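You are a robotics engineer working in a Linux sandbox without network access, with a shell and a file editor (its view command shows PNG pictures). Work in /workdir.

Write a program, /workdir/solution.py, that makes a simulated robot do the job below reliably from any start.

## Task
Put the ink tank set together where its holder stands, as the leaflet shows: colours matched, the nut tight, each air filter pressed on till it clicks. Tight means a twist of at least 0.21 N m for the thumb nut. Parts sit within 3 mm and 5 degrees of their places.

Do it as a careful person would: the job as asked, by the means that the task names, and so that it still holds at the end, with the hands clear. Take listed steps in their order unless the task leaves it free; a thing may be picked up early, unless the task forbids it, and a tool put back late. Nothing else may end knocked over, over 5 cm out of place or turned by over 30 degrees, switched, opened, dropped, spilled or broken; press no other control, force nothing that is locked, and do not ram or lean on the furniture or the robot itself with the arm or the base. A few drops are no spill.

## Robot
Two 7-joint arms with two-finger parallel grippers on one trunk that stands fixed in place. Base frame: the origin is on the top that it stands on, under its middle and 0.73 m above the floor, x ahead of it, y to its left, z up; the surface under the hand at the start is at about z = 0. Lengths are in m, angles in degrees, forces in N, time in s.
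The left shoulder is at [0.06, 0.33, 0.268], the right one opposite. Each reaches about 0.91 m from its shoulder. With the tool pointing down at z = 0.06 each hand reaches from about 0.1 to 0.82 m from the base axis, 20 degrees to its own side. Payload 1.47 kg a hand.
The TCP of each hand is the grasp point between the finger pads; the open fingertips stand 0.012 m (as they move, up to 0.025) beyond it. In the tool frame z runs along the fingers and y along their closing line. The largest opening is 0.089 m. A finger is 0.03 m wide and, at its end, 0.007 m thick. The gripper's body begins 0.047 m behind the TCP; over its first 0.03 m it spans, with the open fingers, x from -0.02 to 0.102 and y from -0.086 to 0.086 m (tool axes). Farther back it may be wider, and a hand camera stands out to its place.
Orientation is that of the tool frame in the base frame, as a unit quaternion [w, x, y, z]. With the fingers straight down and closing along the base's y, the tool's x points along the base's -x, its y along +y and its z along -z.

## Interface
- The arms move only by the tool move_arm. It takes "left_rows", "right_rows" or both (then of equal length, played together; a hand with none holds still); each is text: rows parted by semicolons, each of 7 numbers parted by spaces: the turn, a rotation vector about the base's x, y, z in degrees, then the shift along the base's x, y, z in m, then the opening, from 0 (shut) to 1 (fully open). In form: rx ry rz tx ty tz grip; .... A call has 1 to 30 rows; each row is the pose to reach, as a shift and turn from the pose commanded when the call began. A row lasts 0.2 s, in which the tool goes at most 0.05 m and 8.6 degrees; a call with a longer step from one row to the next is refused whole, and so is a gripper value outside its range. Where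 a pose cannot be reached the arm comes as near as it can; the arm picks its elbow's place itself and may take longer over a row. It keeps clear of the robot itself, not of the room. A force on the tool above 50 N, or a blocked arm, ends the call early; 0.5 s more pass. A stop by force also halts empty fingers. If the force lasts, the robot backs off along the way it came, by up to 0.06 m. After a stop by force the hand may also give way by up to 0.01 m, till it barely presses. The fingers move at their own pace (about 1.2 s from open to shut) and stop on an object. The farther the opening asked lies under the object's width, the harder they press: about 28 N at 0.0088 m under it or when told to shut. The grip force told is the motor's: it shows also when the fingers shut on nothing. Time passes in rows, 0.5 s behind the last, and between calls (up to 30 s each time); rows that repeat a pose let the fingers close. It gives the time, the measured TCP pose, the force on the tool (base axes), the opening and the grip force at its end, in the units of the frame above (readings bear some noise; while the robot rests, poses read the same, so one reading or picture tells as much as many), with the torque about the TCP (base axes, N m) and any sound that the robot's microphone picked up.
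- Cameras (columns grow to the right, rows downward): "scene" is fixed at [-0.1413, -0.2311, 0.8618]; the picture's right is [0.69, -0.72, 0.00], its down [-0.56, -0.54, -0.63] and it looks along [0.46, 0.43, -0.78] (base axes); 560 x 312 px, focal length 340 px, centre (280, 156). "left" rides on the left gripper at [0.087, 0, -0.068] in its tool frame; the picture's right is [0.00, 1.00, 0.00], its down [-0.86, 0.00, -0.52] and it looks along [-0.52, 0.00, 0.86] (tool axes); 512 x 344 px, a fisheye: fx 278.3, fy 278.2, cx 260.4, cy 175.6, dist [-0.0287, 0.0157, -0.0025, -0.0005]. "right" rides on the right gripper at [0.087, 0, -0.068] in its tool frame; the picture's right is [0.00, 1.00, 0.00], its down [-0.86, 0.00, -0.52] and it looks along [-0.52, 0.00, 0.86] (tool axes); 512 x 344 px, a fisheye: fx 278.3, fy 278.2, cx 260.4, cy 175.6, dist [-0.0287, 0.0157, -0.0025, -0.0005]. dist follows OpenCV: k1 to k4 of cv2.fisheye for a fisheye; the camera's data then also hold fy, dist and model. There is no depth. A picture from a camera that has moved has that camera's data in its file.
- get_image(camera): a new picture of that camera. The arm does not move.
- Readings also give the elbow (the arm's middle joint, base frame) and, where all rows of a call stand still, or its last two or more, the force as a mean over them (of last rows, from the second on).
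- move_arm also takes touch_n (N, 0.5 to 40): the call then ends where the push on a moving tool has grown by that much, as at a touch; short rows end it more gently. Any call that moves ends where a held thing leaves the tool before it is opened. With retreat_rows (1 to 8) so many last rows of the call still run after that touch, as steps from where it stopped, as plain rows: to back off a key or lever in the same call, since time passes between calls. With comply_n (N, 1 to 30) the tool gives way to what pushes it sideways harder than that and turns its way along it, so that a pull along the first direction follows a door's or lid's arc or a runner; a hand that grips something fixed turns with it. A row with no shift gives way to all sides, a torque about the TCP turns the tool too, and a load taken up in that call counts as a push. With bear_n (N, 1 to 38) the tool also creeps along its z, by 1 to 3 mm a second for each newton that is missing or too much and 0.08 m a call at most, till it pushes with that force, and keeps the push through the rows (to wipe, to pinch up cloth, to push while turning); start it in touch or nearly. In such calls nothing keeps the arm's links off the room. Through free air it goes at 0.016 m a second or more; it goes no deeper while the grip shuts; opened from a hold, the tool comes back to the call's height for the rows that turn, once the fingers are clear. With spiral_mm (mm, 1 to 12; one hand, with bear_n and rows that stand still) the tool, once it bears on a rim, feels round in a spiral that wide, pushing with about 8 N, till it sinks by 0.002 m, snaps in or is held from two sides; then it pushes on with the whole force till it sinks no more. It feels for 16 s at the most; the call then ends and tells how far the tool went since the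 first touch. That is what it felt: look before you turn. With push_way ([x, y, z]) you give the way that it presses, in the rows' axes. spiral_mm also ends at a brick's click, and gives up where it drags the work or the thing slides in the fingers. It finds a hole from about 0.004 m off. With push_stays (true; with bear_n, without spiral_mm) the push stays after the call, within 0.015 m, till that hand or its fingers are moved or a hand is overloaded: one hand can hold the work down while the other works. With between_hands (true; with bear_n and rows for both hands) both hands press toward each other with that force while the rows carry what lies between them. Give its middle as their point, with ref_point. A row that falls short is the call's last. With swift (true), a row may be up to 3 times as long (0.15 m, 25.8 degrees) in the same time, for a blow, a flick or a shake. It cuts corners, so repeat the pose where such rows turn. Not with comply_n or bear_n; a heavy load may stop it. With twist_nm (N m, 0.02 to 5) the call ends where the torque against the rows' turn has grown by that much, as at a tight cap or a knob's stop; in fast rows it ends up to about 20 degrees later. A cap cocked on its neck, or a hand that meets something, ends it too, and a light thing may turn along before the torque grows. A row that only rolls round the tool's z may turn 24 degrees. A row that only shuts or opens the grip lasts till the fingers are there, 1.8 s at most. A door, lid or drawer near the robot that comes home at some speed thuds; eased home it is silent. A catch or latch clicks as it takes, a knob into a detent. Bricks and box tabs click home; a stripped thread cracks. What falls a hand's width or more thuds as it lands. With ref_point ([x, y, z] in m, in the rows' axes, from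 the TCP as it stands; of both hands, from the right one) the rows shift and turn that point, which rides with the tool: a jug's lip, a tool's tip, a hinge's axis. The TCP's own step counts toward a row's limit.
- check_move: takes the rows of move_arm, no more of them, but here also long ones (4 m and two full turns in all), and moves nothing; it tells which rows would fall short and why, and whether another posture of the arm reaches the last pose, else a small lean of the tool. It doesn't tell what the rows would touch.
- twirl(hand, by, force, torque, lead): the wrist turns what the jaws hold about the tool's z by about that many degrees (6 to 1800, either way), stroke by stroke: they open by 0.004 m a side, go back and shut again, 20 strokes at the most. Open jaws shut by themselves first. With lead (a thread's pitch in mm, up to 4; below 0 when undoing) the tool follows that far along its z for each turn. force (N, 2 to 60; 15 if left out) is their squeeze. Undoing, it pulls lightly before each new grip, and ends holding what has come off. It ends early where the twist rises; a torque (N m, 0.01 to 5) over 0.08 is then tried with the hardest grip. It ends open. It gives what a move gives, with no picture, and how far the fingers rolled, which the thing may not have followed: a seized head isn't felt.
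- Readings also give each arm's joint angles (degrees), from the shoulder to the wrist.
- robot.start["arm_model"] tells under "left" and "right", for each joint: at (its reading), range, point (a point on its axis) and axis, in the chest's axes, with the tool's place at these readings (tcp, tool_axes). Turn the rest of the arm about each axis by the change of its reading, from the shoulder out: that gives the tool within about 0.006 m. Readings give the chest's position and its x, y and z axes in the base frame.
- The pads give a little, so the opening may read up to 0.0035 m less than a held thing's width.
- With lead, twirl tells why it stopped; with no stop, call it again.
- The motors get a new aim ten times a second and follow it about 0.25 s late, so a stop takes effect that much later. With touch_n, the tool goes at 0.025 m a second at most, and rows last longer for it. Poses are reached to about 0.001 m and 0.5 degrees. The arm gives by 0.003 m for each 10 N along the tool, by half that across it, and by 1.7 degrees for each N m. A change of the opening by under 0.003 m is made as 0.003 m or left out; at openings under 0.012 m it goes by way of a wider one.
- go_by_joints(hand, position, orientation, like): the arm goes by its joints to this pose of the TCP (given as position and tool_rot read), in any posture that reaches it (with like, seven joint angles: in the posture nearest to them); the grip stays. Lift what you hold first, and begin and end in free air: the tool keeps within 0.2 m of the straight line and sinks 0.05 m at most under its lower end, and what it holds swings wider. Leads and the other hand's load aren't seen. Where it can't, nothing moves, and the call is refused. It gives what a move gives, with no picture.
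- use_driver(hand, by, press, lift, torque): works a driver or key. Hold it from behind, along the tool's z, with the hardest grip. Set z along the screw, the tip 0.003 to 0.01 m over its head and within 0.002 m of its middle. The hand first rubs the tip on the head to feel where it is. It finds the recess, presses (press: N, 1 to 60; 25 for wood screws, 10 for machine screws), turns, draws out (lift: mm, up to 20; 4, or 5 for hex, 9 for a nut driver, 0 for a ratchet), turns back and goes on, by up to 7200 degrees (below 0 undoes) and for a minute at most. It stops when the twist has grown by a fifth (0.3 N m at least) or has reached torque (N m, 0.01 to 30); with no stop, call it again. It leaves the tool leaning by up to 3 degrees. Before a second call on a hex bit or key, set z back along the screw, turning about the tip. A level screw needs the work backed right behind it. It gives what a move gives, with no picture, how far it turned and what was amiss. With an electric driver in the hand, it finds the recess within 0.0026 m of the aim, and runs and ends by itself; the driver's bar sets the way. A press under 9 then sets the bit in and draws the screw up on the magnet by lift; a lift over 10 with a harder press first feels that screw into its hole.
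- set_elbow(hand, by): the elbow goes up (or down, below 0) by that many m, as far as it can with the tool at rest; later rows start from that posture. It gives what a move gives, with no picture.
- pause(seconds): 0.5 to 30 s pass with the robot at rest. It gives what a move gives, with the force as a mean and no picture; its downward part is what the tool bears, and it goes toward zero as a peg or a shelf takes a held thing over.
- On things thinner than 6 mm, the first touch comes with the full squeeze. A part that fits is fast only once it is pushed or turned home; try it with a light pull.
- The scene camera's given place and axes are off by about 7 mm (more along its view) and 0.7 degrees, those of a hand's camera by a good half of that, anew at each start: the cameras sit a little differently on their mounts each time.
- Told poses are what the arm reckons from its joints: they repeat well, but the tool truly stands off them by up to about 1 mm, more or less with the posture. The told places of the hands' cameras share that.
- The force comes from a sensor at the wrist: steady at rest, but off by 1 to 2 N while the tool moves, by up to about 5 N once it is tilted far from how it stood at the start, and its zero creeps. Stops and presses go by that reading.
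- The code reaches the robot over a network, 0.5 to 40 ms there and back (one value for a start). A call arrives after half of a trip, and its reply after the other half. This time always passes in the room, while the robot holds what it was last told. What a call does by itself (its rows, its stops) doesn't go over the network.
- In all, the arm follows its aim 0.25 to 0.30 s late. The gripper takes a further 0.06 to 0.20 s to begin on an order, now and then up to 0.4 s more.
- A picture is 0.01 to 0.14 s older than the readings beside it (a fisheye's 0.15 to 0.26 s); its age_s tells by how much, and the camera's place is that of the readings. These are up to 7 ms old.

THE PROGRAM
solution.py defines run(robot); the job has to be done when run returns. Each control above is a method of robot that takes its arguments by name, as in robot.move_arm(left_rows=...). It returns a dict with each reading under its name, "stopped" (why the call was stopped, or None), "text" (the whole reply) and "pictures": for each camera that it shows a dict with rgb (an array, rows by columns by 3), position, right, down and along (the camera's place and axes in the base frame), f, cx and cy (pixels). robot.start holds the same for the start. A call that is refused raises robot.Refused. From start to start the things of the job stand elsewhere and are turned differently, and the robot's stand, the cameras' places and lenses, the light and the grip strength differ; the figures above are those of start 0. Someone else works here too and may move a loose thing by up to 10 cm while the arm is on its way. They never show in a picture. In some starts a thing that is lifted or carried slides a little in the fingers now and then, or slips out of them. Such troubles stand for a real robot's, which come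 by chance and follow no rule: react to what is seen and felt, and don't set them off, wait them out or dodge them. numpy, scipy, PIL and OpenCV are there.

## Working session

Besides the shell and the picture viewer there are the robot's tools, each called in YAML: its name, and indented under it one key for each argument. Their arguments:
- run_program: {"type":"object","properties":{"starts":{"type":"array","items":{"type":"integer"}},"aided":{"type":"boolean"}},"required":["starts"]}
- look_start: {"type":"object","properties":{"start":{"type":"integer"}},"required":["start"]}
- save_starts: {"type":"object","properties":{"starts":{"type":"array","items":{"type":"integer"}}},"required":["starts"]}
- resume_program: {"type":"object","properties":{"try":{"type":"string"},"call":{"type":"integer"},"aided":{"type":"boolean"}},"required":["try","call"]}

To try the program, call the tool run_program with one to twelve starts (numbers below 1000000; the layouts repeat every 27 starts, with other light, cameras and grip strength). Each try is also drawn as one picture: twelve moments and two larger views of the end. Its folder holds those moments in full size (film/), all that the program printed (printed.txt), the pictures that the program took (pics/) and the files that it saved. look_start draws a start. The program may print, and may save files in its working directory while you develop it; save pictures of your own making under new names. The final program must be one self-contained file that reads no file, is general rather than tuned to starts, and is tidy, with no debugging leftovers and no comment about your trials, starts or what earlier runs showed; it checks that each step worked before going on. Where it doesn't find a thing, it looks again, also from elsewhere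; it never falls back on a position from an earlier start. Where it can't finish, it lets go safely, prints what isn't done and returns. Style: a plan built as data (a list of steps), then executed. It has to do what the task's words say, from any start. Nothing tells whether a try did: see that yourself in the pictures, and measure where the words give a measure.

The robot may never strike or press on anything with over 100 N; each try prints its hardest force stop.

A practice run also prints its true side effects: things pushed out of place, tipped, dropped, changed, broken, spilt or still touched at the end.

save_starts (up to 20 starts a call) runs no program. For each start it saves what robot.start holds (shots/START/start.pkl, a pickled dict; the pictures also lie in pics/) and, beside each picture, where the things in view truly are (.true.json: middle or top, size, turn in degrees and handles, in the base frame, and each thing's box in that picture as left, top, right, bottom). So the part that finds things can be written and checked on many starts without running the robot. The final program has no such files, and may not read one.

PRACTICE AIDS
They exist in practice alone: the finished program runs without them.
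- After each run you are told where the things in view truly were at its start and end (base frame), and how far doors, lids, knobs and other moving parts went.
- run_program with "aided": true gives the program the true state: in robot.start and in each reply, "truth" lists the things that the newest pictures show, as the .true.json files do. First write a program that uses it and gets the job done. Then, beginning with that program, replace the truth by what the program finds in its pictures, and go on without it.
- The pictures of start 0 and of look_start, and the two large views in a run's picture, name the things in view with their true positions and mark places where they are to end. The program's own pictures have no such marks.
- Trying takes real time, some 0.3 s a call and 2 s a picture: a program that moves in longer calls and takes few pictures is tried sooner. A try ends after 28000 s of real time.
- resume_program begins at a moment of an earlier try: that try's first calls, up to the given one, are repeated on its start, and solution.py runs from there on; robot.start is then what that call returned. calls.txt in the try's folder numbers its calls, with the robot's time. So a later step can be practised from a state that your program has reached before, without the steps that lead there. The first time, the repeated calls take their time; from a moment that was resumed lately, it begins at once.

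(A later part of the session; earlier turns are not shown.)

run_program:
  starts: [109,110,111,114,117,118,120,121,128,129]

```text
start 109: the program ran to its end; ended at 1044 s after 680 calls; force stops 0; side effects: none; picture: runs/023_start109/film.png
truly, at the start (base frame, m): cyan ink tank middle [0.434, 0.225, 0.059], turned -65.0 degrees; magenta ink tank middle [0.154, 0.391, 0.05], turned 65.0 degrees; yellow ink tank middle [0.334, 0.515, 0.059], turned -132.0 degrees; black ink tank middle [0.224, 0.512, 0.059], turned 111.0 degrees; clamp bar middle [0.232, -0.065, 0.026], turned -90.0 degrees; cyan air filter middle [0.288, -0.149, 0.02], turned 77.0 degrees; magenta air filter middle [0.375, 0.113, 0.02], turned 145.0 degrees; yellow air filter middle [0.114, 0.151, 0.011], turned -117.0 degrees; black air filter middle [0.356, -0.176, 0.02], turned 69.0 degrees; thumb nut middle [0.305, -0.096, 0.023], turned 176.0 degrees; leaflet middle [0.64, 0.194, 0.133], turned -91.0 degrees; blue project board middle [0.355, 0.175, 0.011], turned -90.0 degrees; tank holder middle [0.262, 0.175, 0.064], turned -90.0 degrees
truly, at the end (base frame, m): cyan ink tank middle [0.27, 0.253, 0.067], turned -90.0 degrees; magenta ink tank middle [0.271, 0.21, 0.067], turned -90.0 degrees; yellow ink tank middle [0.27, 0.139, 0.067], turned -91.0 degrees; black ink tank middle [0.271, 0.096, 0.067], turned -90.0 degrees; clamp bar middle [0.26, 0.175, 0.102], turned 90.0 degrees; cyan air filter middle [0.288, -0.149, 0.02], turned 77.0 degrees; magenta air filter middle [0.369, 0.405, 0.019], turned 114.0 degrees; yellow air filter middle [0.114, 0.151, 0.011], turned -117.0 degrees; black air filter middle [0.356, -0.176, 0.02], turned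 69.0 degrees; thumb nut middle [0.26, 0.175, 0.127], turned -63.0 degrees; box of coloured card middle [-0.005, -0.63, 0.039], turned 180.0 degrees
put the cyan tank into its pocket: the cyan tank slipped out of the fingers
put the cyan tank into its pocket: the magenta filter slipped out of the fingers
put the cyan tank into its pocket: the cyan tank slipped out of the fingers
put the cyan tank into its pocket: the cyan tank slipped out of the fingers
put the magenta tank into its pocket: the left arm fell short
put the magenta tank into its pocket: the magenta tank slipped out of the fingers
put the magenta tank into its pocket: the magenta tank slipped out of the fingers
put the yellow tank into its pocket: the yellow tank slipped out of the fingers
put the black tank into its pocket: the black tank slipped out of the fingers
put the thumb nut on the stud: the thumb nut slipped out of the fingers
The set is put together.

start 110: the program ran to its end; ended at 907 s after 574 calls; force stops 0; side effects: tank cyan was dropped, not set down; tank magenta was dropped, not set down; tank yellow was dropped, not set down; picture: runs/023_start110/film.png
truly, at the start (base frame, m): cyan ink tank middle [0.465, 0.312, 0.059], turned -137.0 degrees; magenta ink tank middle [0.225, 0.404, 0.059], turned -31.0 degrees; yellow ink tank middle [0.451, 0.541, 0.059], turned 169.0 degrees; black ink tank middle [0.137, 0.408, 0.05], turned 131.0 degrees; clamp bar middle [0.232, -0.065, 0.026], turned -90.0 degrees; cyan air filter middle [0.17, -0.109, 0.011], turned -111.0 degrees; magenta air filter middle [0.448, 0.107, 0.02], turned 114.0 degrees; yellow air filter middle [0.13, 0.053, 0.011], turned 101.0 degrees; black air filter middle [0.446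, -0.072, 0.02], turned -151.0 degrees; thumb nut middle [0.17, -0.008, 0.014], turned 50.0 degrees; leaflet middle [0.643, 0.153, 0.133], turned -90.0 degrees; blue project board middle [0.355, 0.175, 0.011], turned -90.0 degrees; tank holder middle [0.262, 0.175, 0.064], turned -90.0 degrees
truly, at the end (base frame, m): cyan ink tank middle [0.27, 0.253, 0.067], turned -90.0 degrees; magenta ink tank middle [0.27, 0.211, 0.067], turned -91.0 degrees; yellow ink tank middle [0.27, 0.139, 0.067], turned -90.0 degrees; black ink tank middle [0.27, 0.097, 0.067], turned -90.0 degrees; clamp bar middle [0.261, 0.174, 0.102], turned -90.0 degrees; cyan air filter middle [0.17, -0.109, 0.011], turned -111.0 degrees; magenta air filter middle [0.448, 0.107, 0.02], turned 114.0 degrees; yellow air filter middle [0.13, 0.053, 0.011], turned 101.0 degrees; black air filter middle [0.446, -0.072, 0.02], turned -151.0 degrees; thumb nut middle [0.26, 0.175, 0.127], turned -169.0 degrees; box of coloured card middle [-0.005, -0.63, 0.039], turned -180.0 degrees
put the cyan tank into its pocket: the cyan tank slipped out of the fingers
put the magenta tank into its pocket: the magenta tank slipped out of the fingers
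put the yellow tank into its pocket: the yellow tank slipped out of the fingers
put the black tank into its pocket: the black tank slipped out of the fingers
put the thumb nut on the stud: the thumb nut slipped out of the fingers
The set is put together.

start 111: the program ran to its end; ended at 1142 s after 698 calls; force stops 0; side effects: tank cyan was dropped, not set down; tank yellow was dropped, not set down; tank magenta was dropped, not set down; picture: runs/023_start111/film.png
truly, at the start (base frame, m): cyan ink tank middle [0.424, 0.219, 0.059], turned -98.0 degrees; magenta ink tank middle [0.265, 0.497, 0.059], turned 1.0 degrees; yellow ink tank middle [0.393, 0.457, 0.059], turned 34.0 degrees; black ink tank middle [0.222, 0.378, 0.059], turned -78.0 degrees; clamp bar middle [0.232, -0.065, 0.026], turned -90.0 degrees; cyan air filter middle [0.29, -0.148, 0.02], turned -27.0 degrees; magenta air filter middle [0.381, -0.034, 0.02], turned 79.0 degrees; yellow air filter middle [0.142, -0.023, 0.011], turned -156.0 degrees; black air filter middle [0.436, -0.067, 0.02], turned 0.0 degrees; thumb nut middle [0.281, -0.079, 0.023], turned 51.0 degrees; leaflet middle [0.635, 0.175, 0.133], turned -90.0 degrees; tank holder middle [0.262, 0.175, 0.064], turned -90.0 degrees; blue project board middle [0.355, 0.175, 0.011], turned -90.0 degrees
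truly, at the end (base frame, m): cyan ink tank middle [0.27, 0.253, 0.067], turned -90.0 degrees; magenta ink tank middle [0.27, 0.211, 0.067], turned -90.0 degrees; yellow ink tank middle [0.27, 0.139, 0.067], turned -90.0 degrees; black ink tank middle [0.27, 0.096, 0.067], turned -90.0 degrees; clamp bar middle [0.26, 0.175, 0.102], turned -90.0 degrees; cyan air filter middle [0.29, -0.148, 0.02], turned -27.0 degrees; magenta air filter middle [0.381, -0.034, 0.02], turned 79.0 degrees; yellow air filter middle [0.142, -0.023, 0.011], turned -156.0 degrees; black air filter middle [0.436, -0.067, 0.02], turned 0.0 degrees; thumb nut middle [0.26, 0.175, 0.127], turned -60.0 degrees; box of coloured card middle [-0.005, -0.63, 0.039], turned 180.0 degrees
put the cyan tank into its pocket: the cyan tank slipped out of the fingers
put the magenta tank into its pocket: the magenta tank slipped out of the fingers
put the yellow tank into its pocket: the yellow tank slipped out of the fingers
put the black tank into its pocket: the black tank slipped out of the fingers
put the thumb nut on the stud: the thumb nut slipped out of the fingers
put the thumb nut on the stud: the thumb nut is no longer where it was
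The set is put together.

start 114: the program ran to its end; ended at 1262 s after 788 calls; force stops 0; side effects: none; picture: runs/023_start114/film.png
truly, at the start (base frame, m): cyan ink tank middle [0.419, 0.163, 0.059], turned 0.0 degrees; magenta ink tank middle [0.137, 0.474, 0.05], turned -177.0 degrees; yellow ink tank middle [0.357, 0.438, 0.059], turned -141.0 degrees; black ink tank middle [0.189, 0.366, 0.059], turned 18.0 degrees; clamp bar middle [0.232, -0.065, 0.026], turned -90.0 degrees; cyan air filter middle [0.279, -0.255, 0.01], turned -33.0 degrees; magenta air filter middle [0.406, 0.097, 0.02], turned -28.0 degrees; yellow air filter middle [0.128, 0.094, 0.011], turned 121.0 degrees; black air filter middle [0.363, -0.173, 0.02], turned 147.0 degrees; thumb nut middle [0.119, 0.154, 0.014], turned -71.0 degrees; blue project board middle [0.355, 0.175, 0.011], turned -90.0 degrees; tank holder middle [0.262, 0.175, 0.064], turned -90.0 degrees; leaflet middle [0.637, 0.16, 0.133], turned -89.0 degrees
truly, at the end (base frame, m): cyan ink tank middle [0.271, 0.253, 0.067], turned -90.0 degrees; magenta ink tank middle [0.27, 0.211, 0.067], turned -90.0 degrees; yellow ink tank middle [0.27, 0.139, 0.067], turned -90.0 degrees; black ink tank middle [0.27, 0.096, 0.067], turned -90.0 degrees; clamp bar middle [0.26, 0.174, 0.102], turned 90.0 degrees; cyan air filter middle [0.279, -0.255, 0.01], turned -33.0 degrees; magenta air filter middle [0.406, 0.097, 0.02], turned -28.0 degrees; yellow air filter middle [0.128, 0.094, 0.011], turned 121.0 degrees; black air filter middle [0.363, -0.173, 0.02], turned 147.0 degrees; thumb nut middle [0.26, 0.175, 0.127], turned 80.0 degrees; box of coloured card middle [-0.005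, -0.63, 0.039], turned 180.0 degrees
put the cyan tank into its pocket: the cyan tank slipped out of the fingers
put the magenta tank into its pocket: the magenta tank slipped out of the fingers
put the magenta tank into its pocket: the magenta tank slipped out of the fingers
put the yellow tank into its pocket: the yellow tank slipped out of the fingers
put the black tank into its pocket: the black tank slipped out of the fingers
put the thumb nut on the stud: the fingers didn't shut on the thumb nut
put the thumb nut on the stud: the thumb nut slipped out of the fingers
The set is put together.

start 117: the program ran to its end; ended at 890 s after 619 calls; force stops 0; side effects: tank black was dropped, not set down; tank magenta was dropped, not set down; tank cyan was dropped, not set down; picture: runs/023_start117/film.png
truly, at the start (base frame, m): cyan ink tank middle [0.386, 0.23, 0.059], turned -96.0 degrees; magenta ink tank middle [0.204, 0.517, 0.059], turned 4.0 degrees; yellow ink tank middle [0.357, 0.4, 0.059], turned 110.0 degrees; black ink tank middle [0.269, 0.475, 0.059], turned 1.0 degrees; clamp bar middle [0.232, -0.065, 0.026], turned -90.0 degrees; cyan air filter middle [0.28, -0.174, 0.02], turned -40.0 degrees; magenta air filter middle [0.394, 0.124, 0.02], turned -136.0 degrees; yellow air filter middle [0.175, -0.005, 0.011], turned 66.0 degrees; black air filter middle [0.459, -0.051, 0.02], turned -162.0 degrees; thumb nut middle [0.127, 0.108, 0.014], turned -103.0 degrees; leaflet middle [0.635, 0.175, 0.133], turned -90.0 degrees; blue project board middle [0.355, 0.175, 0.011], turned -90.0 degrees; tank holder middle [0.262, 0.175, 0.064], turned -90.0 degrees
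truly, at the end (base frame, m): cyan ink tank middle [0.271, 0.254, 0.067], turned -90.0 degrees; magenta ink tank middle [0.27, 0.211, 0.067], turned -90.0 degrees; yellow ink tank middle [0.271, 0.14, 0.067], turned -90.0 degrees; black ink tank middle [0.27, 0.097, 0.067], turned -90.0 degrees; clamp bar middle [0.261, 0.175, 0.102], turned 90.0 degrees; cyan air filter middle [0.28, -0.174, 0.02], turned -40.0 degrees; magenta air filter middle [0.394, 0.124, 0.02], turned -136.0 degrees; yellow air filter middle [0.175, -0.005, 0.011], turned 66.0 degrees; black air filter middle [0.459, -0.051, 0.02], turned -162.0 degrees; thumb nut middle [0.26, 0.175, 0.127], turned -60.0 degrees; box of coloured card middle [-0.005, -0.63, 0.039], turned 180.0 degrees
put the cyan tank into its pocket: the cyan tank slipped out of the fingers
put the magenta tank into its pocket: the magenta tank slipped out of the fingers
put the magenta tank into its pocket: the yellow tank is no longer where it was
put the magenta tank into its pocket: the yellow tank is no longer where it was
put the yellow tank into its pocket: the yellow tank slipped out of the fingers
put the yellow tank into its pocket: the yellow tank is no longer where it was
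put the black tank into its pocket: the black tank slipped out of the fingers
put the thumb nut on the stud: the thumb nut slipped out of the fingers
The set is put together.

start 118: the program ran to its end; ended at 1288 s after 848 calls; force stops 0; side effects: none; picture: runs/023_start118/film.png
truly, at the start (base frame, m): cyan ink tank middle [0.334, 0.035, 0.059], turned 83.0 degrees; magenta ink tank middle [0.192, 0.536, 0.059], turned -114.0 degrees; yellow ink tank middle [0.413, 0.513, 0.059], turned 76.0 degrees; black ink tank middle [0.229, 0.41, 0.059], turned -104.0 degrees; clamp bar middle [0.232, -0.065, 0.026], turned -90.0 degrees; cyan air filter middle [0.275, -0.162, 0.02], turned -173.0 degrees; magenta air filter middle [0.407, 0.055, 0.02], turned -178.0 degrees; yellow air filter middle [0.174, -0.07, 0.011], turned 14.0 degrees; black air filter middle [0.422, -0.066, 0.02], turned 166.0 degrees; thumb nut middle [0.102, 0.123, 0.014], turned 7.0 degrees; leaflet middle [0.635, 0.175, 0.133], turned -90.0 degrees; blue project board middle [0.355, 0.175, 0.011], turned -90.0 degrees; tank holder middle [0.262, 0.175, 0.064], turned -90.0 degrees
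truly, at the end (base frame, m): cyan ink tank middle [0.269, 0.253, 0.067], turned -90.0 degrees; magenta ink tank middle [0.27, 0.211, 0.067], turned -90.0 degrees; yellow ink tank middle [0.27, 0.139, 0.067], turned -90.0 degrees; black ink tank middle [0.27, 0.096, 0.067], turned -91.0 degrees; clamp bar middle [0.259, 0.174, 0.102], turned -90.0 degrees; cyan air filter middle [0.275, -0.162, 0.02], turned -173.0 degrees; magenta air filter middle [0.407, 0.055, 0.02], turned -178.0 degrees; yellow air filter middle [0.174, -0.07, 0.011], turned 14.0 degrees; black air filter middle [0.422, -0.066, 0.02], turned 166.0 degrees; thumb nut middle [0.33, 0.188, 0.024], turned 120.0 degrees; box of coloured card middle [-0.005, -0.63, 0.039], turned 180.0 degrees
put the cyan tank into its pocket: the cyan tank slipped out of the fingers
put the magenta tank into its pocket: the magenta tank slipped out of the fingers
put the magenta tank into its pocket: the magenta tank slipped out of the fingers
put the magenta tank into its pocket: the magenta tank slipped out of the fingers
put the magenta tank into its pocket: the magenta tank slipped out of the fingers
put the yellow tank into its pocket: the yellow tank slipped out of the fingers
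put the yellow tank into its pocket: the yellow tank slipped out of the fingers
put the black tank into its pocket: the black tank slipped out of the fingers
put the thumb nut on the stud: the fingers didn't shut on the thumb nut
put the thumb nut on the stud: the thumb nut slipped out of the fingers
put the thumb nut on the stud: the thumb nut isn't found
Not done: put the thumb nut on the stud

start 120: the program ran to its end; ended at 997 s after 618 calls; force stops 0; side effects: tank magenta was dropped, not set down; tank black was dropped, not set down; tank yellow was dropped, not set down; picture: runs/023_start120/film.png
truly, at the start (base frame, m): cyan ink tank middle [0.378, 0.16, 0.059], turned 33.0 degrees; magenta ink tank middle [0.251, 0.522, 0.059], turned -44.0 degrees; yellow ink tank middle [0.397, 0.492, 0.059], turned 153.0 degrees; black ink tank middle [0.214, 0.376, 0.059], turned 84.0 degrees; clamp bar middle [0.232, -0.065, 0.026], turned -90.0 degrees; cyan air filter middle [0.096, -0.11, 0.011], turned -95.0 degrees; magenta air filter middle [0.375, 0.047, 0.02], turned 132.0 degrees; yellow air filter middle [0.274, -0.065, 0.02], turned -78.0 degrees; black air filter middle [0.4, -0.06, 0.02], turned -47.0 degrees; thumb nut middle [0.171, -0.005, 0.014], turned -140.0 degrees; blue project board middle [0.355, 0.175, 0.011], turned -90.0 degrees; tank holder middle [0.262, 0.175, 0.064], turned -90.0 degrees; leaflet middle [0.635, 0.175, 0.133], turned -90.0 degrees
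truly, at the end (base frame, m): cyan ink tank middle [0.27, 0.253, 0.067], turned -89.0 degrees; magenta ink tank middle [0.27, 0.211, 0.067], turned -90.0 degrees; yellow ink tank middle [0.27, 0.139, 0.067], turned -89.0 degrees; black ink tank middle [0.271, 0.096, 0.067], turned -90.0 degrees; clamp bar middle [0.261, 0.174, 0.102], turned -89.0 degrees; cyan air filter middle [0.096, -0.11, 0.011], turned -95.0 degrees; magenta air filter middle [0.375, 0.047, 0.02], turned 132.0 degrees; yellow air filter middle [0.274, -0.065, 0.02], turned -78.0 degrees; black air filter middle [0.4, -0.06, 0.02], turned -47.0 degrees; thumb nut middle [0.26, 0.175, 0.127], turned 102.0 degrees; box of coloured card middle [-0.005, -0.63, 0.039], turned 180.0 degrees
put the cyan tank into its pocket: the cyan tank slipped out of the fingers
put the magenta tank into its pocket: the magenta tank slipped out of the fingers
put the yellow tank into its pocket: the yellow tank slipped out of the fingers
put the black tank into its pocket: the black tank slipped out of the fingers
put the thumb nut on the stud: the thumb nut slipped out of the fingers
The set is put together.

start 121: the program ran to its end; ended at 1576 s after 984 calls; force stops 0; side effects: none; picture: runs/023_start121/film.png
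truly, at the start (base frame, m): cyan ink tank middle [0.427, 0.126, 0.059], turned 59.0 degrees; magenta ink tank middle [0.219, 0.358, 0.059], turned 179.0 degrees; yellow ink tank middle [0.42, 0.489, 0.059], turned -171.0 degrees; black ink tank middle [0.251, 0.516, 0.059], turned -121.0 degrees; clamp bar middle [0.232, -0.065, 0.026], turned -90.0 degrees; cyan air filter middle [0.305, -0.115, 0.02], turned -180.0 degrees; magenta air filter middle [0.341, 0.107, 0.02], turned -135.0 degrees; yellow air filter middle [0.143, -0.036, 0.01], turned 176.0 degrees; black air filter middle [0.426, -0.053, 0.02], turned -72.0 degrees; thumb nut middle [0.11, 0.235, 0.014], turned 82.0 degrees; blue project board middle [0.355, 0.175, 0.011], turned -90.0 degrees; leaflet middle [0.643, 0.133, 0.133], turned -90.0 degrees; tank holder middle [0.262, 0.175, 0.064], turned -90.0 degrees
truly, at the end (base frame, m): cyan ink tank middle [0.27, 0.253, 0.067], turned -90.0 degrees; magenta ink tank middle [0.27, 0.212, 0.067], turned -90.0 degrees; yellow ink tank middle [0.27, 0.139, 0.067], turned -91.0 degrees; black ink tank middle [0.27, 0.096, 0.067], turned -90.0 degrees; clamp bar middle [0.259, 0.175, 0.102], turned 91.0 degrees; cyan air filter middle [0.305, -0.115, 0.02], turned 180.0 degrees; magenta air filter middle [0.341, 0.107, 0.02], turned -135.0 degrees; yellow air filter middle [0.143, -0.036, 0.01], turned 176.0 degrees; black air filter middle [0.426, -0.053, 0.02], turned -72.0 degrees; thumb nut middle [0.26, 0.175, 0.127], turned 172.0 degrees; box of coloured card middle [-0.005, -0.63, 0.039], turned -180.0 degrees
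put the cyan tank into its pocket: the cyan tank slipped out of the fingers
put the cyan tank into its pocket: the cyan tank slipped out of the fingers
put the magenta tank into its pocket: the magenta tank slipped out of the fingers
put the magenta tank into its pocket: the magenta tank slipped out of the fingers
put the magenta tank into its pocket: the magenta tank slipped out of the fingers
put the yellow tank into its pocket: the yellow tank slipped out of the fingers
put the yellow tank into its pocket: the yellow tank slipped out of the fingers
put the black tank into its pocket: the black tank slipped out of the fingers
put the thumb nut on the stud: the thumb nut is no longer where it was
put the thumb nut on the stud: the thumb nut slipped out of the fingers
put the thumb nut on the stud: the thumb nut slipped out of the fingers
The set is put together.

start 128: the program ran to its end; ended at 1015 s after 698 calls; force stops 0; side effects: none; picture: runs/023_start128/film.png
truly, at the start (base frame, m): cyan ink tank middle [0.38, 0.368, 0.059], turned 110.0 degrees; magenta ink tank middle [0.297, 0.459, 0.059], turned -88.0 degrees; yellow ink tank middle [0.394, 0.472, 0.059], turned -17.0 degrees; black ink tank middle [0.19, 0.52, 0.059], turned 111.0 degrees; clamp bar middle [0.232, -0.065, 0.026], turned -90.0 degrees; cyan air filter middle [0.174, -0.12, 0.011], turned 15.0 degrees; magenta air filter middle [0.374, 0.081, 0.02], turned 76.0 degrees; yellow air filter middle [0.191, 0.109, 0.02], turned -73.0 degrees; black air filter middle [0.394, -0.162, 0.02], turned -142.0 degrees; thumb nut middle [0.088, 0.168, 0.014], turned -139.0 degrees; leaflet middle [0.64, 0.174, 0.133], turned -89.0 degrees; blue project board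 middle [0.355, 0.175, 0.011], turned -90.0 degrees; tank holder middle [0.262, 0.175, 0.064], turned -90.0 degrees
truly, at the end (base frame, m): cyan ink tank middle [0.271, 0.253, 0.067], turned -91.0 degrees; magenta ink tank middle [0.27, 0.211, 0.067], turned -91.0 degrees; yellow ink tank middle [0.27, 0.139, 0.067], turned -91.0 degrees; black ink tank middle [0.27, 0.097, 0.067], turned -90.0 degrees; clamp bar middle [0.261, 0.174, 0.102], turned -90.0 degrees; cyan air filter middle [0.174, -0.12, 0.011], turned 15.0 degrees; magenta air filter middle [0.374, 0.081, 0.02], turned 76.0 degrees; yellow air filter middle [0.191, 0.109, 0.02], turned -73.0 degrees; black air filter middle [0.394, -0.162, 0.02], turned -142.0 degrees; thumb nut middle [0.26, 0.175, 0.127], turned 60.0 degrees; box of coloured card middle [-0.005, -0.63, 0.039], turned 180.0 degrees
put the cyan tank into its pocket: the cyan tank slipped out of the fingers
put the cyan tank into its pocket: the cyan tank slipped out of the fingers
put the magenta tank into its pocket: the magenta tank slipped out of the fingers
put the magenta tank into its pocket: the magenta tank is no longer where it was
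put the yellow tank into its pocket: the yellow tank slipped out of the fingers
put the black tank into its pocket: the black tank slipped out of the fingers
put the thumb nut on the stud: the thumb nut slipped out of the fingers
The set is put together.

start 129: the program ran to its end; ended at 1025 s after 665 calls; force stops 0; side effects: none; picture: runs/023_start129/film.png
truly, at the start (base frame, m): cyan ink tank middle [0.403, 0.225, 0.059], turned -48.0 degrees; magenta ink tank middle [0.19, 0.417, 0.059], turned -55.0 degrees; yellow ink tank middle [0.429, 0.501, 0.059], turned 110.0 degrees; black ink tank middle [0.273, 0.488, 0.059], turned -52.0 degrees; clamp bar middle [0.232, -0.065, 0.026], turned -90.0 degrees; cyan air filter middle [0.296, -0.188, 0.02], turned -78.0 degrees; magenta air filter middle [0.427, -0.027, 0.02], turned 162.0 degrees; yellow air filter middle [0.273, 0.033, 0.02], turned 94.0 degrees; black air filter middle [0.385, -0.061, 0.02], turned 52.0 degrees; thumb nut middle [0.119, -0.087, 0.014], turned -24.0 degrees; leaflet middle [0.64, 0.183, 0.133], turned -89.0 degrees; blue project board middle [0.355, 0.175, 0.011], turned -90.0 degrees; tank holder middle [0.262, 0.175, 0.064], turned -90.0 degrees
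truly, at the end (base frame, m): cyan ink tank middle [0.271, 0.253, 0.067], turned -89.0 degrees; magenta ink tank middle [0.27, 0.21, 0.067], turned -90.0 degrees; yellow ink tank middle [0.27, 0.139, 0.067], turned -90.0 degrees; black ink tank middle [0.27, 0.096, 0.067], turned -90.0 degrees; clamp bar middle [0.26, 0.175, 0.102], turned 90.0 degrees; cyan air filter middle [0.296, -0.188, 0.02], turned -78.0 degrees; magenta air filter middle [0.427, -0.027, 0.02], turned 162.0 degrees; yellow air filter middle [0.273, 0.033, 0.02], turned 94.0 degrees; black air filter middle [0.385, -0.061, 0.02], turned 52.0 degrees; thumb nut middle [0.26, 0.175, 0.127], turned 116.0 degrees; box of coloured card middle [-0.005, -0.63, 0.039], turned 180.0 degrees
put the cyan tank into its pocket: the cyan tank slipped out of the fingers
put the magenta tank into its pocket: the magenta tank slipped out of the fingers
put the yellow tank into its pocket: the yellow tank slipped out of the fingers
put the black tank into its pocket: the black tank slipped out of the fingers
put the thumb nut on the stud: the thumb nut slipped out of the fingers
put the thumb nut on the stud: the thumb nut slipped out of the fingers
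The set is put together.
```

```bash
cd /workdir/dev; awk '/DROP thumb/,0' ../runs/023_start118/log.txt | grep -v "watch pic\|in hand\|  \. move_arm  \|route" | cut -c1-200 | head -40; grep -B7 "fell short" ../runs/023_start109/log.txt | cut -c1-260
```

```text
 661   966 DROP thumb nut way [304.5 181.5 189.2]
 663   969 TROUBLE the thumb nut slipped out of the fingers
 673   981   search thumb nut pic 167 3 views: [323.2 189.2 32.6] tilt 179.8 yaw 4.2 q 1.00 sh 0.23
 673   981   refine pic 167 r 0.025 d [-2.1 -4.5 -6.2] rot [ 4.5 -6.9 -0.1] share 0.19
 703  1030   search thumb nut pic 177 10 views: [319.7 197.9 9.0] tilt 0.0 yaw -0.4 q 1.00 sh 0.25 | [309.3 220.4 72.8] tilt 179.8 yaw -4.0 q 0.93 sh 0.21
 712  1054   search thumb nut pic 180 3 views: [320.8 193.1 36.2] tilt 166.3 yaw 2.9 q 1.00 sh 0.18
 712  1054   refine pic 180 r 0.025 d [0.1 -0.8 -2.5] rot [-0.6  4.1 -0.5] share 0.11
 721  1066   search thumb nut pic 183 3 views: [320.6 190.9 36.0] tilt 179.8 yaw -3.0 q 1.00 sh 0.21
 721  1066   refine pic 183 r 0.025 d [1.1 -2.0 4.4] rot [ 1.2 -8.1  1.1] share 0.16
 730  1081   search thumb nut pic 186 3 views: [315.3 182.1 23.8] tilt 90.0 yaw 114.6 q 0.99 sh 0.29
 730  1081   refine pic 186 r 0.025 d [0.4 0.0 -0.6] rot [-1.7  4.2  1.7] share 0.17
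 760  1132   search thumb nut pic 196 10 views: [333.3 203.2 16.0] tilt 61.0 yaw -0.2 q 0.93 sh 0.37
 769  1155   search thumb nut pic 199 3 views: [315.9 182.4 26.4] tilt 95.4 yaw 113.6 q 1.00 sh 0.29 | [314.0 223.5 16.9] tilt 48.0 yaw 3.7 q 0.86 sh 0.15
 769  1155   refine pic 199 r 0.025 d [-1.6 2.8 1.8] rot [ 3.2  0.1 -0.5] share 0.21
 799  1194   search thumb nut pic 209 10 views: [323.1 191.0 36.0] tilt 179.8 yaw -0.2 q 0.99 sh 0.25
 808  1217   search thumb nut pic 212 3 views: [329.1 202.3 15.5] tilt 44.7 yaw 4.0 q 0.99 sh 0.23 | [313.3 222.9 17.2] tilt 46.3 yaw 0.8 q 0.88 sh 0.15
 808  1217   refine pic 212 r 0.025 d [2.4 -0.8 -4.2] rot [-2.6 -2.1  0.2] share 0.18
 838  1263   search thumb nut pic 222 10 views: [341.3 180.5 23.8] tilt 90.0 yaw -141.2 q 0.95 sh 0.34
 847  1282   search thumb nut pic 225 3 views: [330.1 205.7 19.3] tilt 61.0 yaw 1.6 q 0.98 sh 0.21
 847  1282   refine pic 225 r 0.025 d [0.5 -1.5 -0.5] rot [  1.   -1.7 -10.8] share 0.19
 847  1282 TROUBLE the thumb nut isn't found
 847  1282 FAILED put the thumb nut on the stud
 847  1282 STEP take the hands clear
 848  1288 END pics 225 cpu 170 MB 285
 318   503   move L merit 8.3 w 0.034 up [0. 0. 1.] tool [171.6 383.1 75.7] tilt 130.0 yaw -24.5 held [45.6 0.0 63.4]
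 320   514     . move_arm  [221.4 360.6 194.6] F [-0.6, 0.5, 0.0] op 0.0464   
 322   514   watch pic 85 ['black tank 0.96/136']
 322   514   refine pic 85 r 0.058 d [-0.5 0.3 0.0] rot [-0.   0.  -0.7] share 0.95
 325   518   refine pic 86 r 0.058 d [-1.3 0.6 0.0] rot [-0.  -0.  -0.1] share 0.71
 326   519     . move_arm  [195.1 372.1 135.7] F [-0.5, 0.7, 0.3] op 0.0464   
 327   523     . move_arm {'touch_n': 5.0} [171.5 382.6 79.9] F [-0.5, 0.6, 0.2] op 0.0464   ["left hand out of reach, approached as far as the arm can: row 17 (row 17: the arm would meet the robot's body; short by 0.005 m and 0.0 degrees)"]
 327   523 TROUBLE the left arm fell short
```

```bash
cd /workdir; ls; ls dev; wc -l dev/p*.py
```

```text
__pycache__
dev
pics
runs
shots
solution.py
start0
base.py
cl.py
colstat.py
core.py
crop.py
devlib.py
dims.py
e1.py
e2.py
e3.py
e4.py
ed.py
errs.pkl
errs2.pkl
exp_self.py
falls.py
fitdims.py
fitdims2.py
fitdims3.py
ins.py
mk.sh
mosaic.py
mv.py
p0_head.py
p1_kin.py
p2_shapes.py
p3_parts.py
p4_vision.py
p5_find.py
p6_plan.py
p7_things.py
p8_arm.py
p9_job.py
pv.py
replay.py
selfc.py
selfc2.py
selfc3.py
show.py
slips.py
sm.py
st.py
t_cal.py
t_dbg.py
t_drop.py
t_false.py
t_find.py
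t_hand.py
t_lost.py
t_near.py
t_plan.py
t_seed.py
t_seed2.py
tail.py
tail_drop.py
tail_resume.py
tail_resume2.py
tail_right.py
tf.sh
tp.sh
tr.py
x1.py
x2.py
x3.py
   69 dev/p0_head.py
   85 dev/p1_kin.py
  146 dev/p2_shapes.py
   56 dev/p3_parts.py
  267 dev/p4_vision.py
  316 dev/p5_find.py
  322 dev/p6_plan.py
   33 dev/p7_things.py
  212 dev/p8_arm.py
  510 dev/p9_job.py
    9 dev/pv.py
 2025 total
```

```bash
cd /workdir/dev; cat crop.py; cat t_near.py; cat mk.sh
```

```text
"""crop.py RUN:pic,pic:x,y,z ... : crops round a point"""
from mosaic import *
ims=[]
for a in sys.argv[1:]:
    tag,p,c=a.split(':'); c=np.array([float(x) for x in c.split(',')])
    for v in runviews(tag,[int(x) for x in p.split(',')]):
        v.lens.white=np.percentile(v.raw.reshape(-1,3),97,axis=0); ims.append(draw(v,[],float(os.environ.get('S',1.3)),(c,(330,250))))
sheet(ims,3,'/tmp/a.png')
"""t_near.py RUN name x,y a-b ...: close search for a thing in pictures a..b with everything before it fitted"""
from t_seed import *
from mosaic import runviews
from t_plan import ORDER
import time
tag,name=sys.argv[1],sys.argv[2].replace('_',' '); near=np.array([float(x) for x in sys.argv[3].split(',')])
job,V=setup(tag); job.seats=make_seats(job.inks); lens=job.arm.lens
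for t in list(job.things.values())[1:]:
    r=Search(job.room,t,V).run(); t.at=r[0].at if r else None
    if len(t.props)>1: job.room.fixtures['blocks']=blocks_shape(),t.at
for n in ORDER[:ORDER.index(name)]: job.fitted.append(job.things[n]); job.room.things.remove(job.things[n])
job.holder.shape=job.assembly(); t=job.things[name]; t.at=None
for r in sys.argv[4:]:
    a,b=map(int,r.split('-')); W=runviews(tag,range(a,b+1))
    for v in W: v.lens=lens; v.develop()
    t0=time.time(); S=Search(job.room,t,W)
    print(r,' | '.join('%s axis %s tilt %.0f q %.2f sh %.2f'%((1000*apply(x.at,t.shape.middle)).round(),x.at[:2,2].round(2),tilt_of(x.at),x.quality,x.share) for x in (S.run(near,.16) if b-a<5 else S.run())),'t %.1f'%(time.time()-t0),flush=True)
cd /workdir/dev; cat p[0-9]*.py > core.py
if [ -n "$1" ]; then cat core.py $1 > ../solution.py; fi
```

```bash
cd /workdir/dev; sh mk.sh; cp core.py ../solution.py; export OMP_NUM_THREADS=1; python3 crop.py 023_start118:165,166,167,178,179,180,181,182,183:0.33,0.188,0.024
```

```text
(no output)
```

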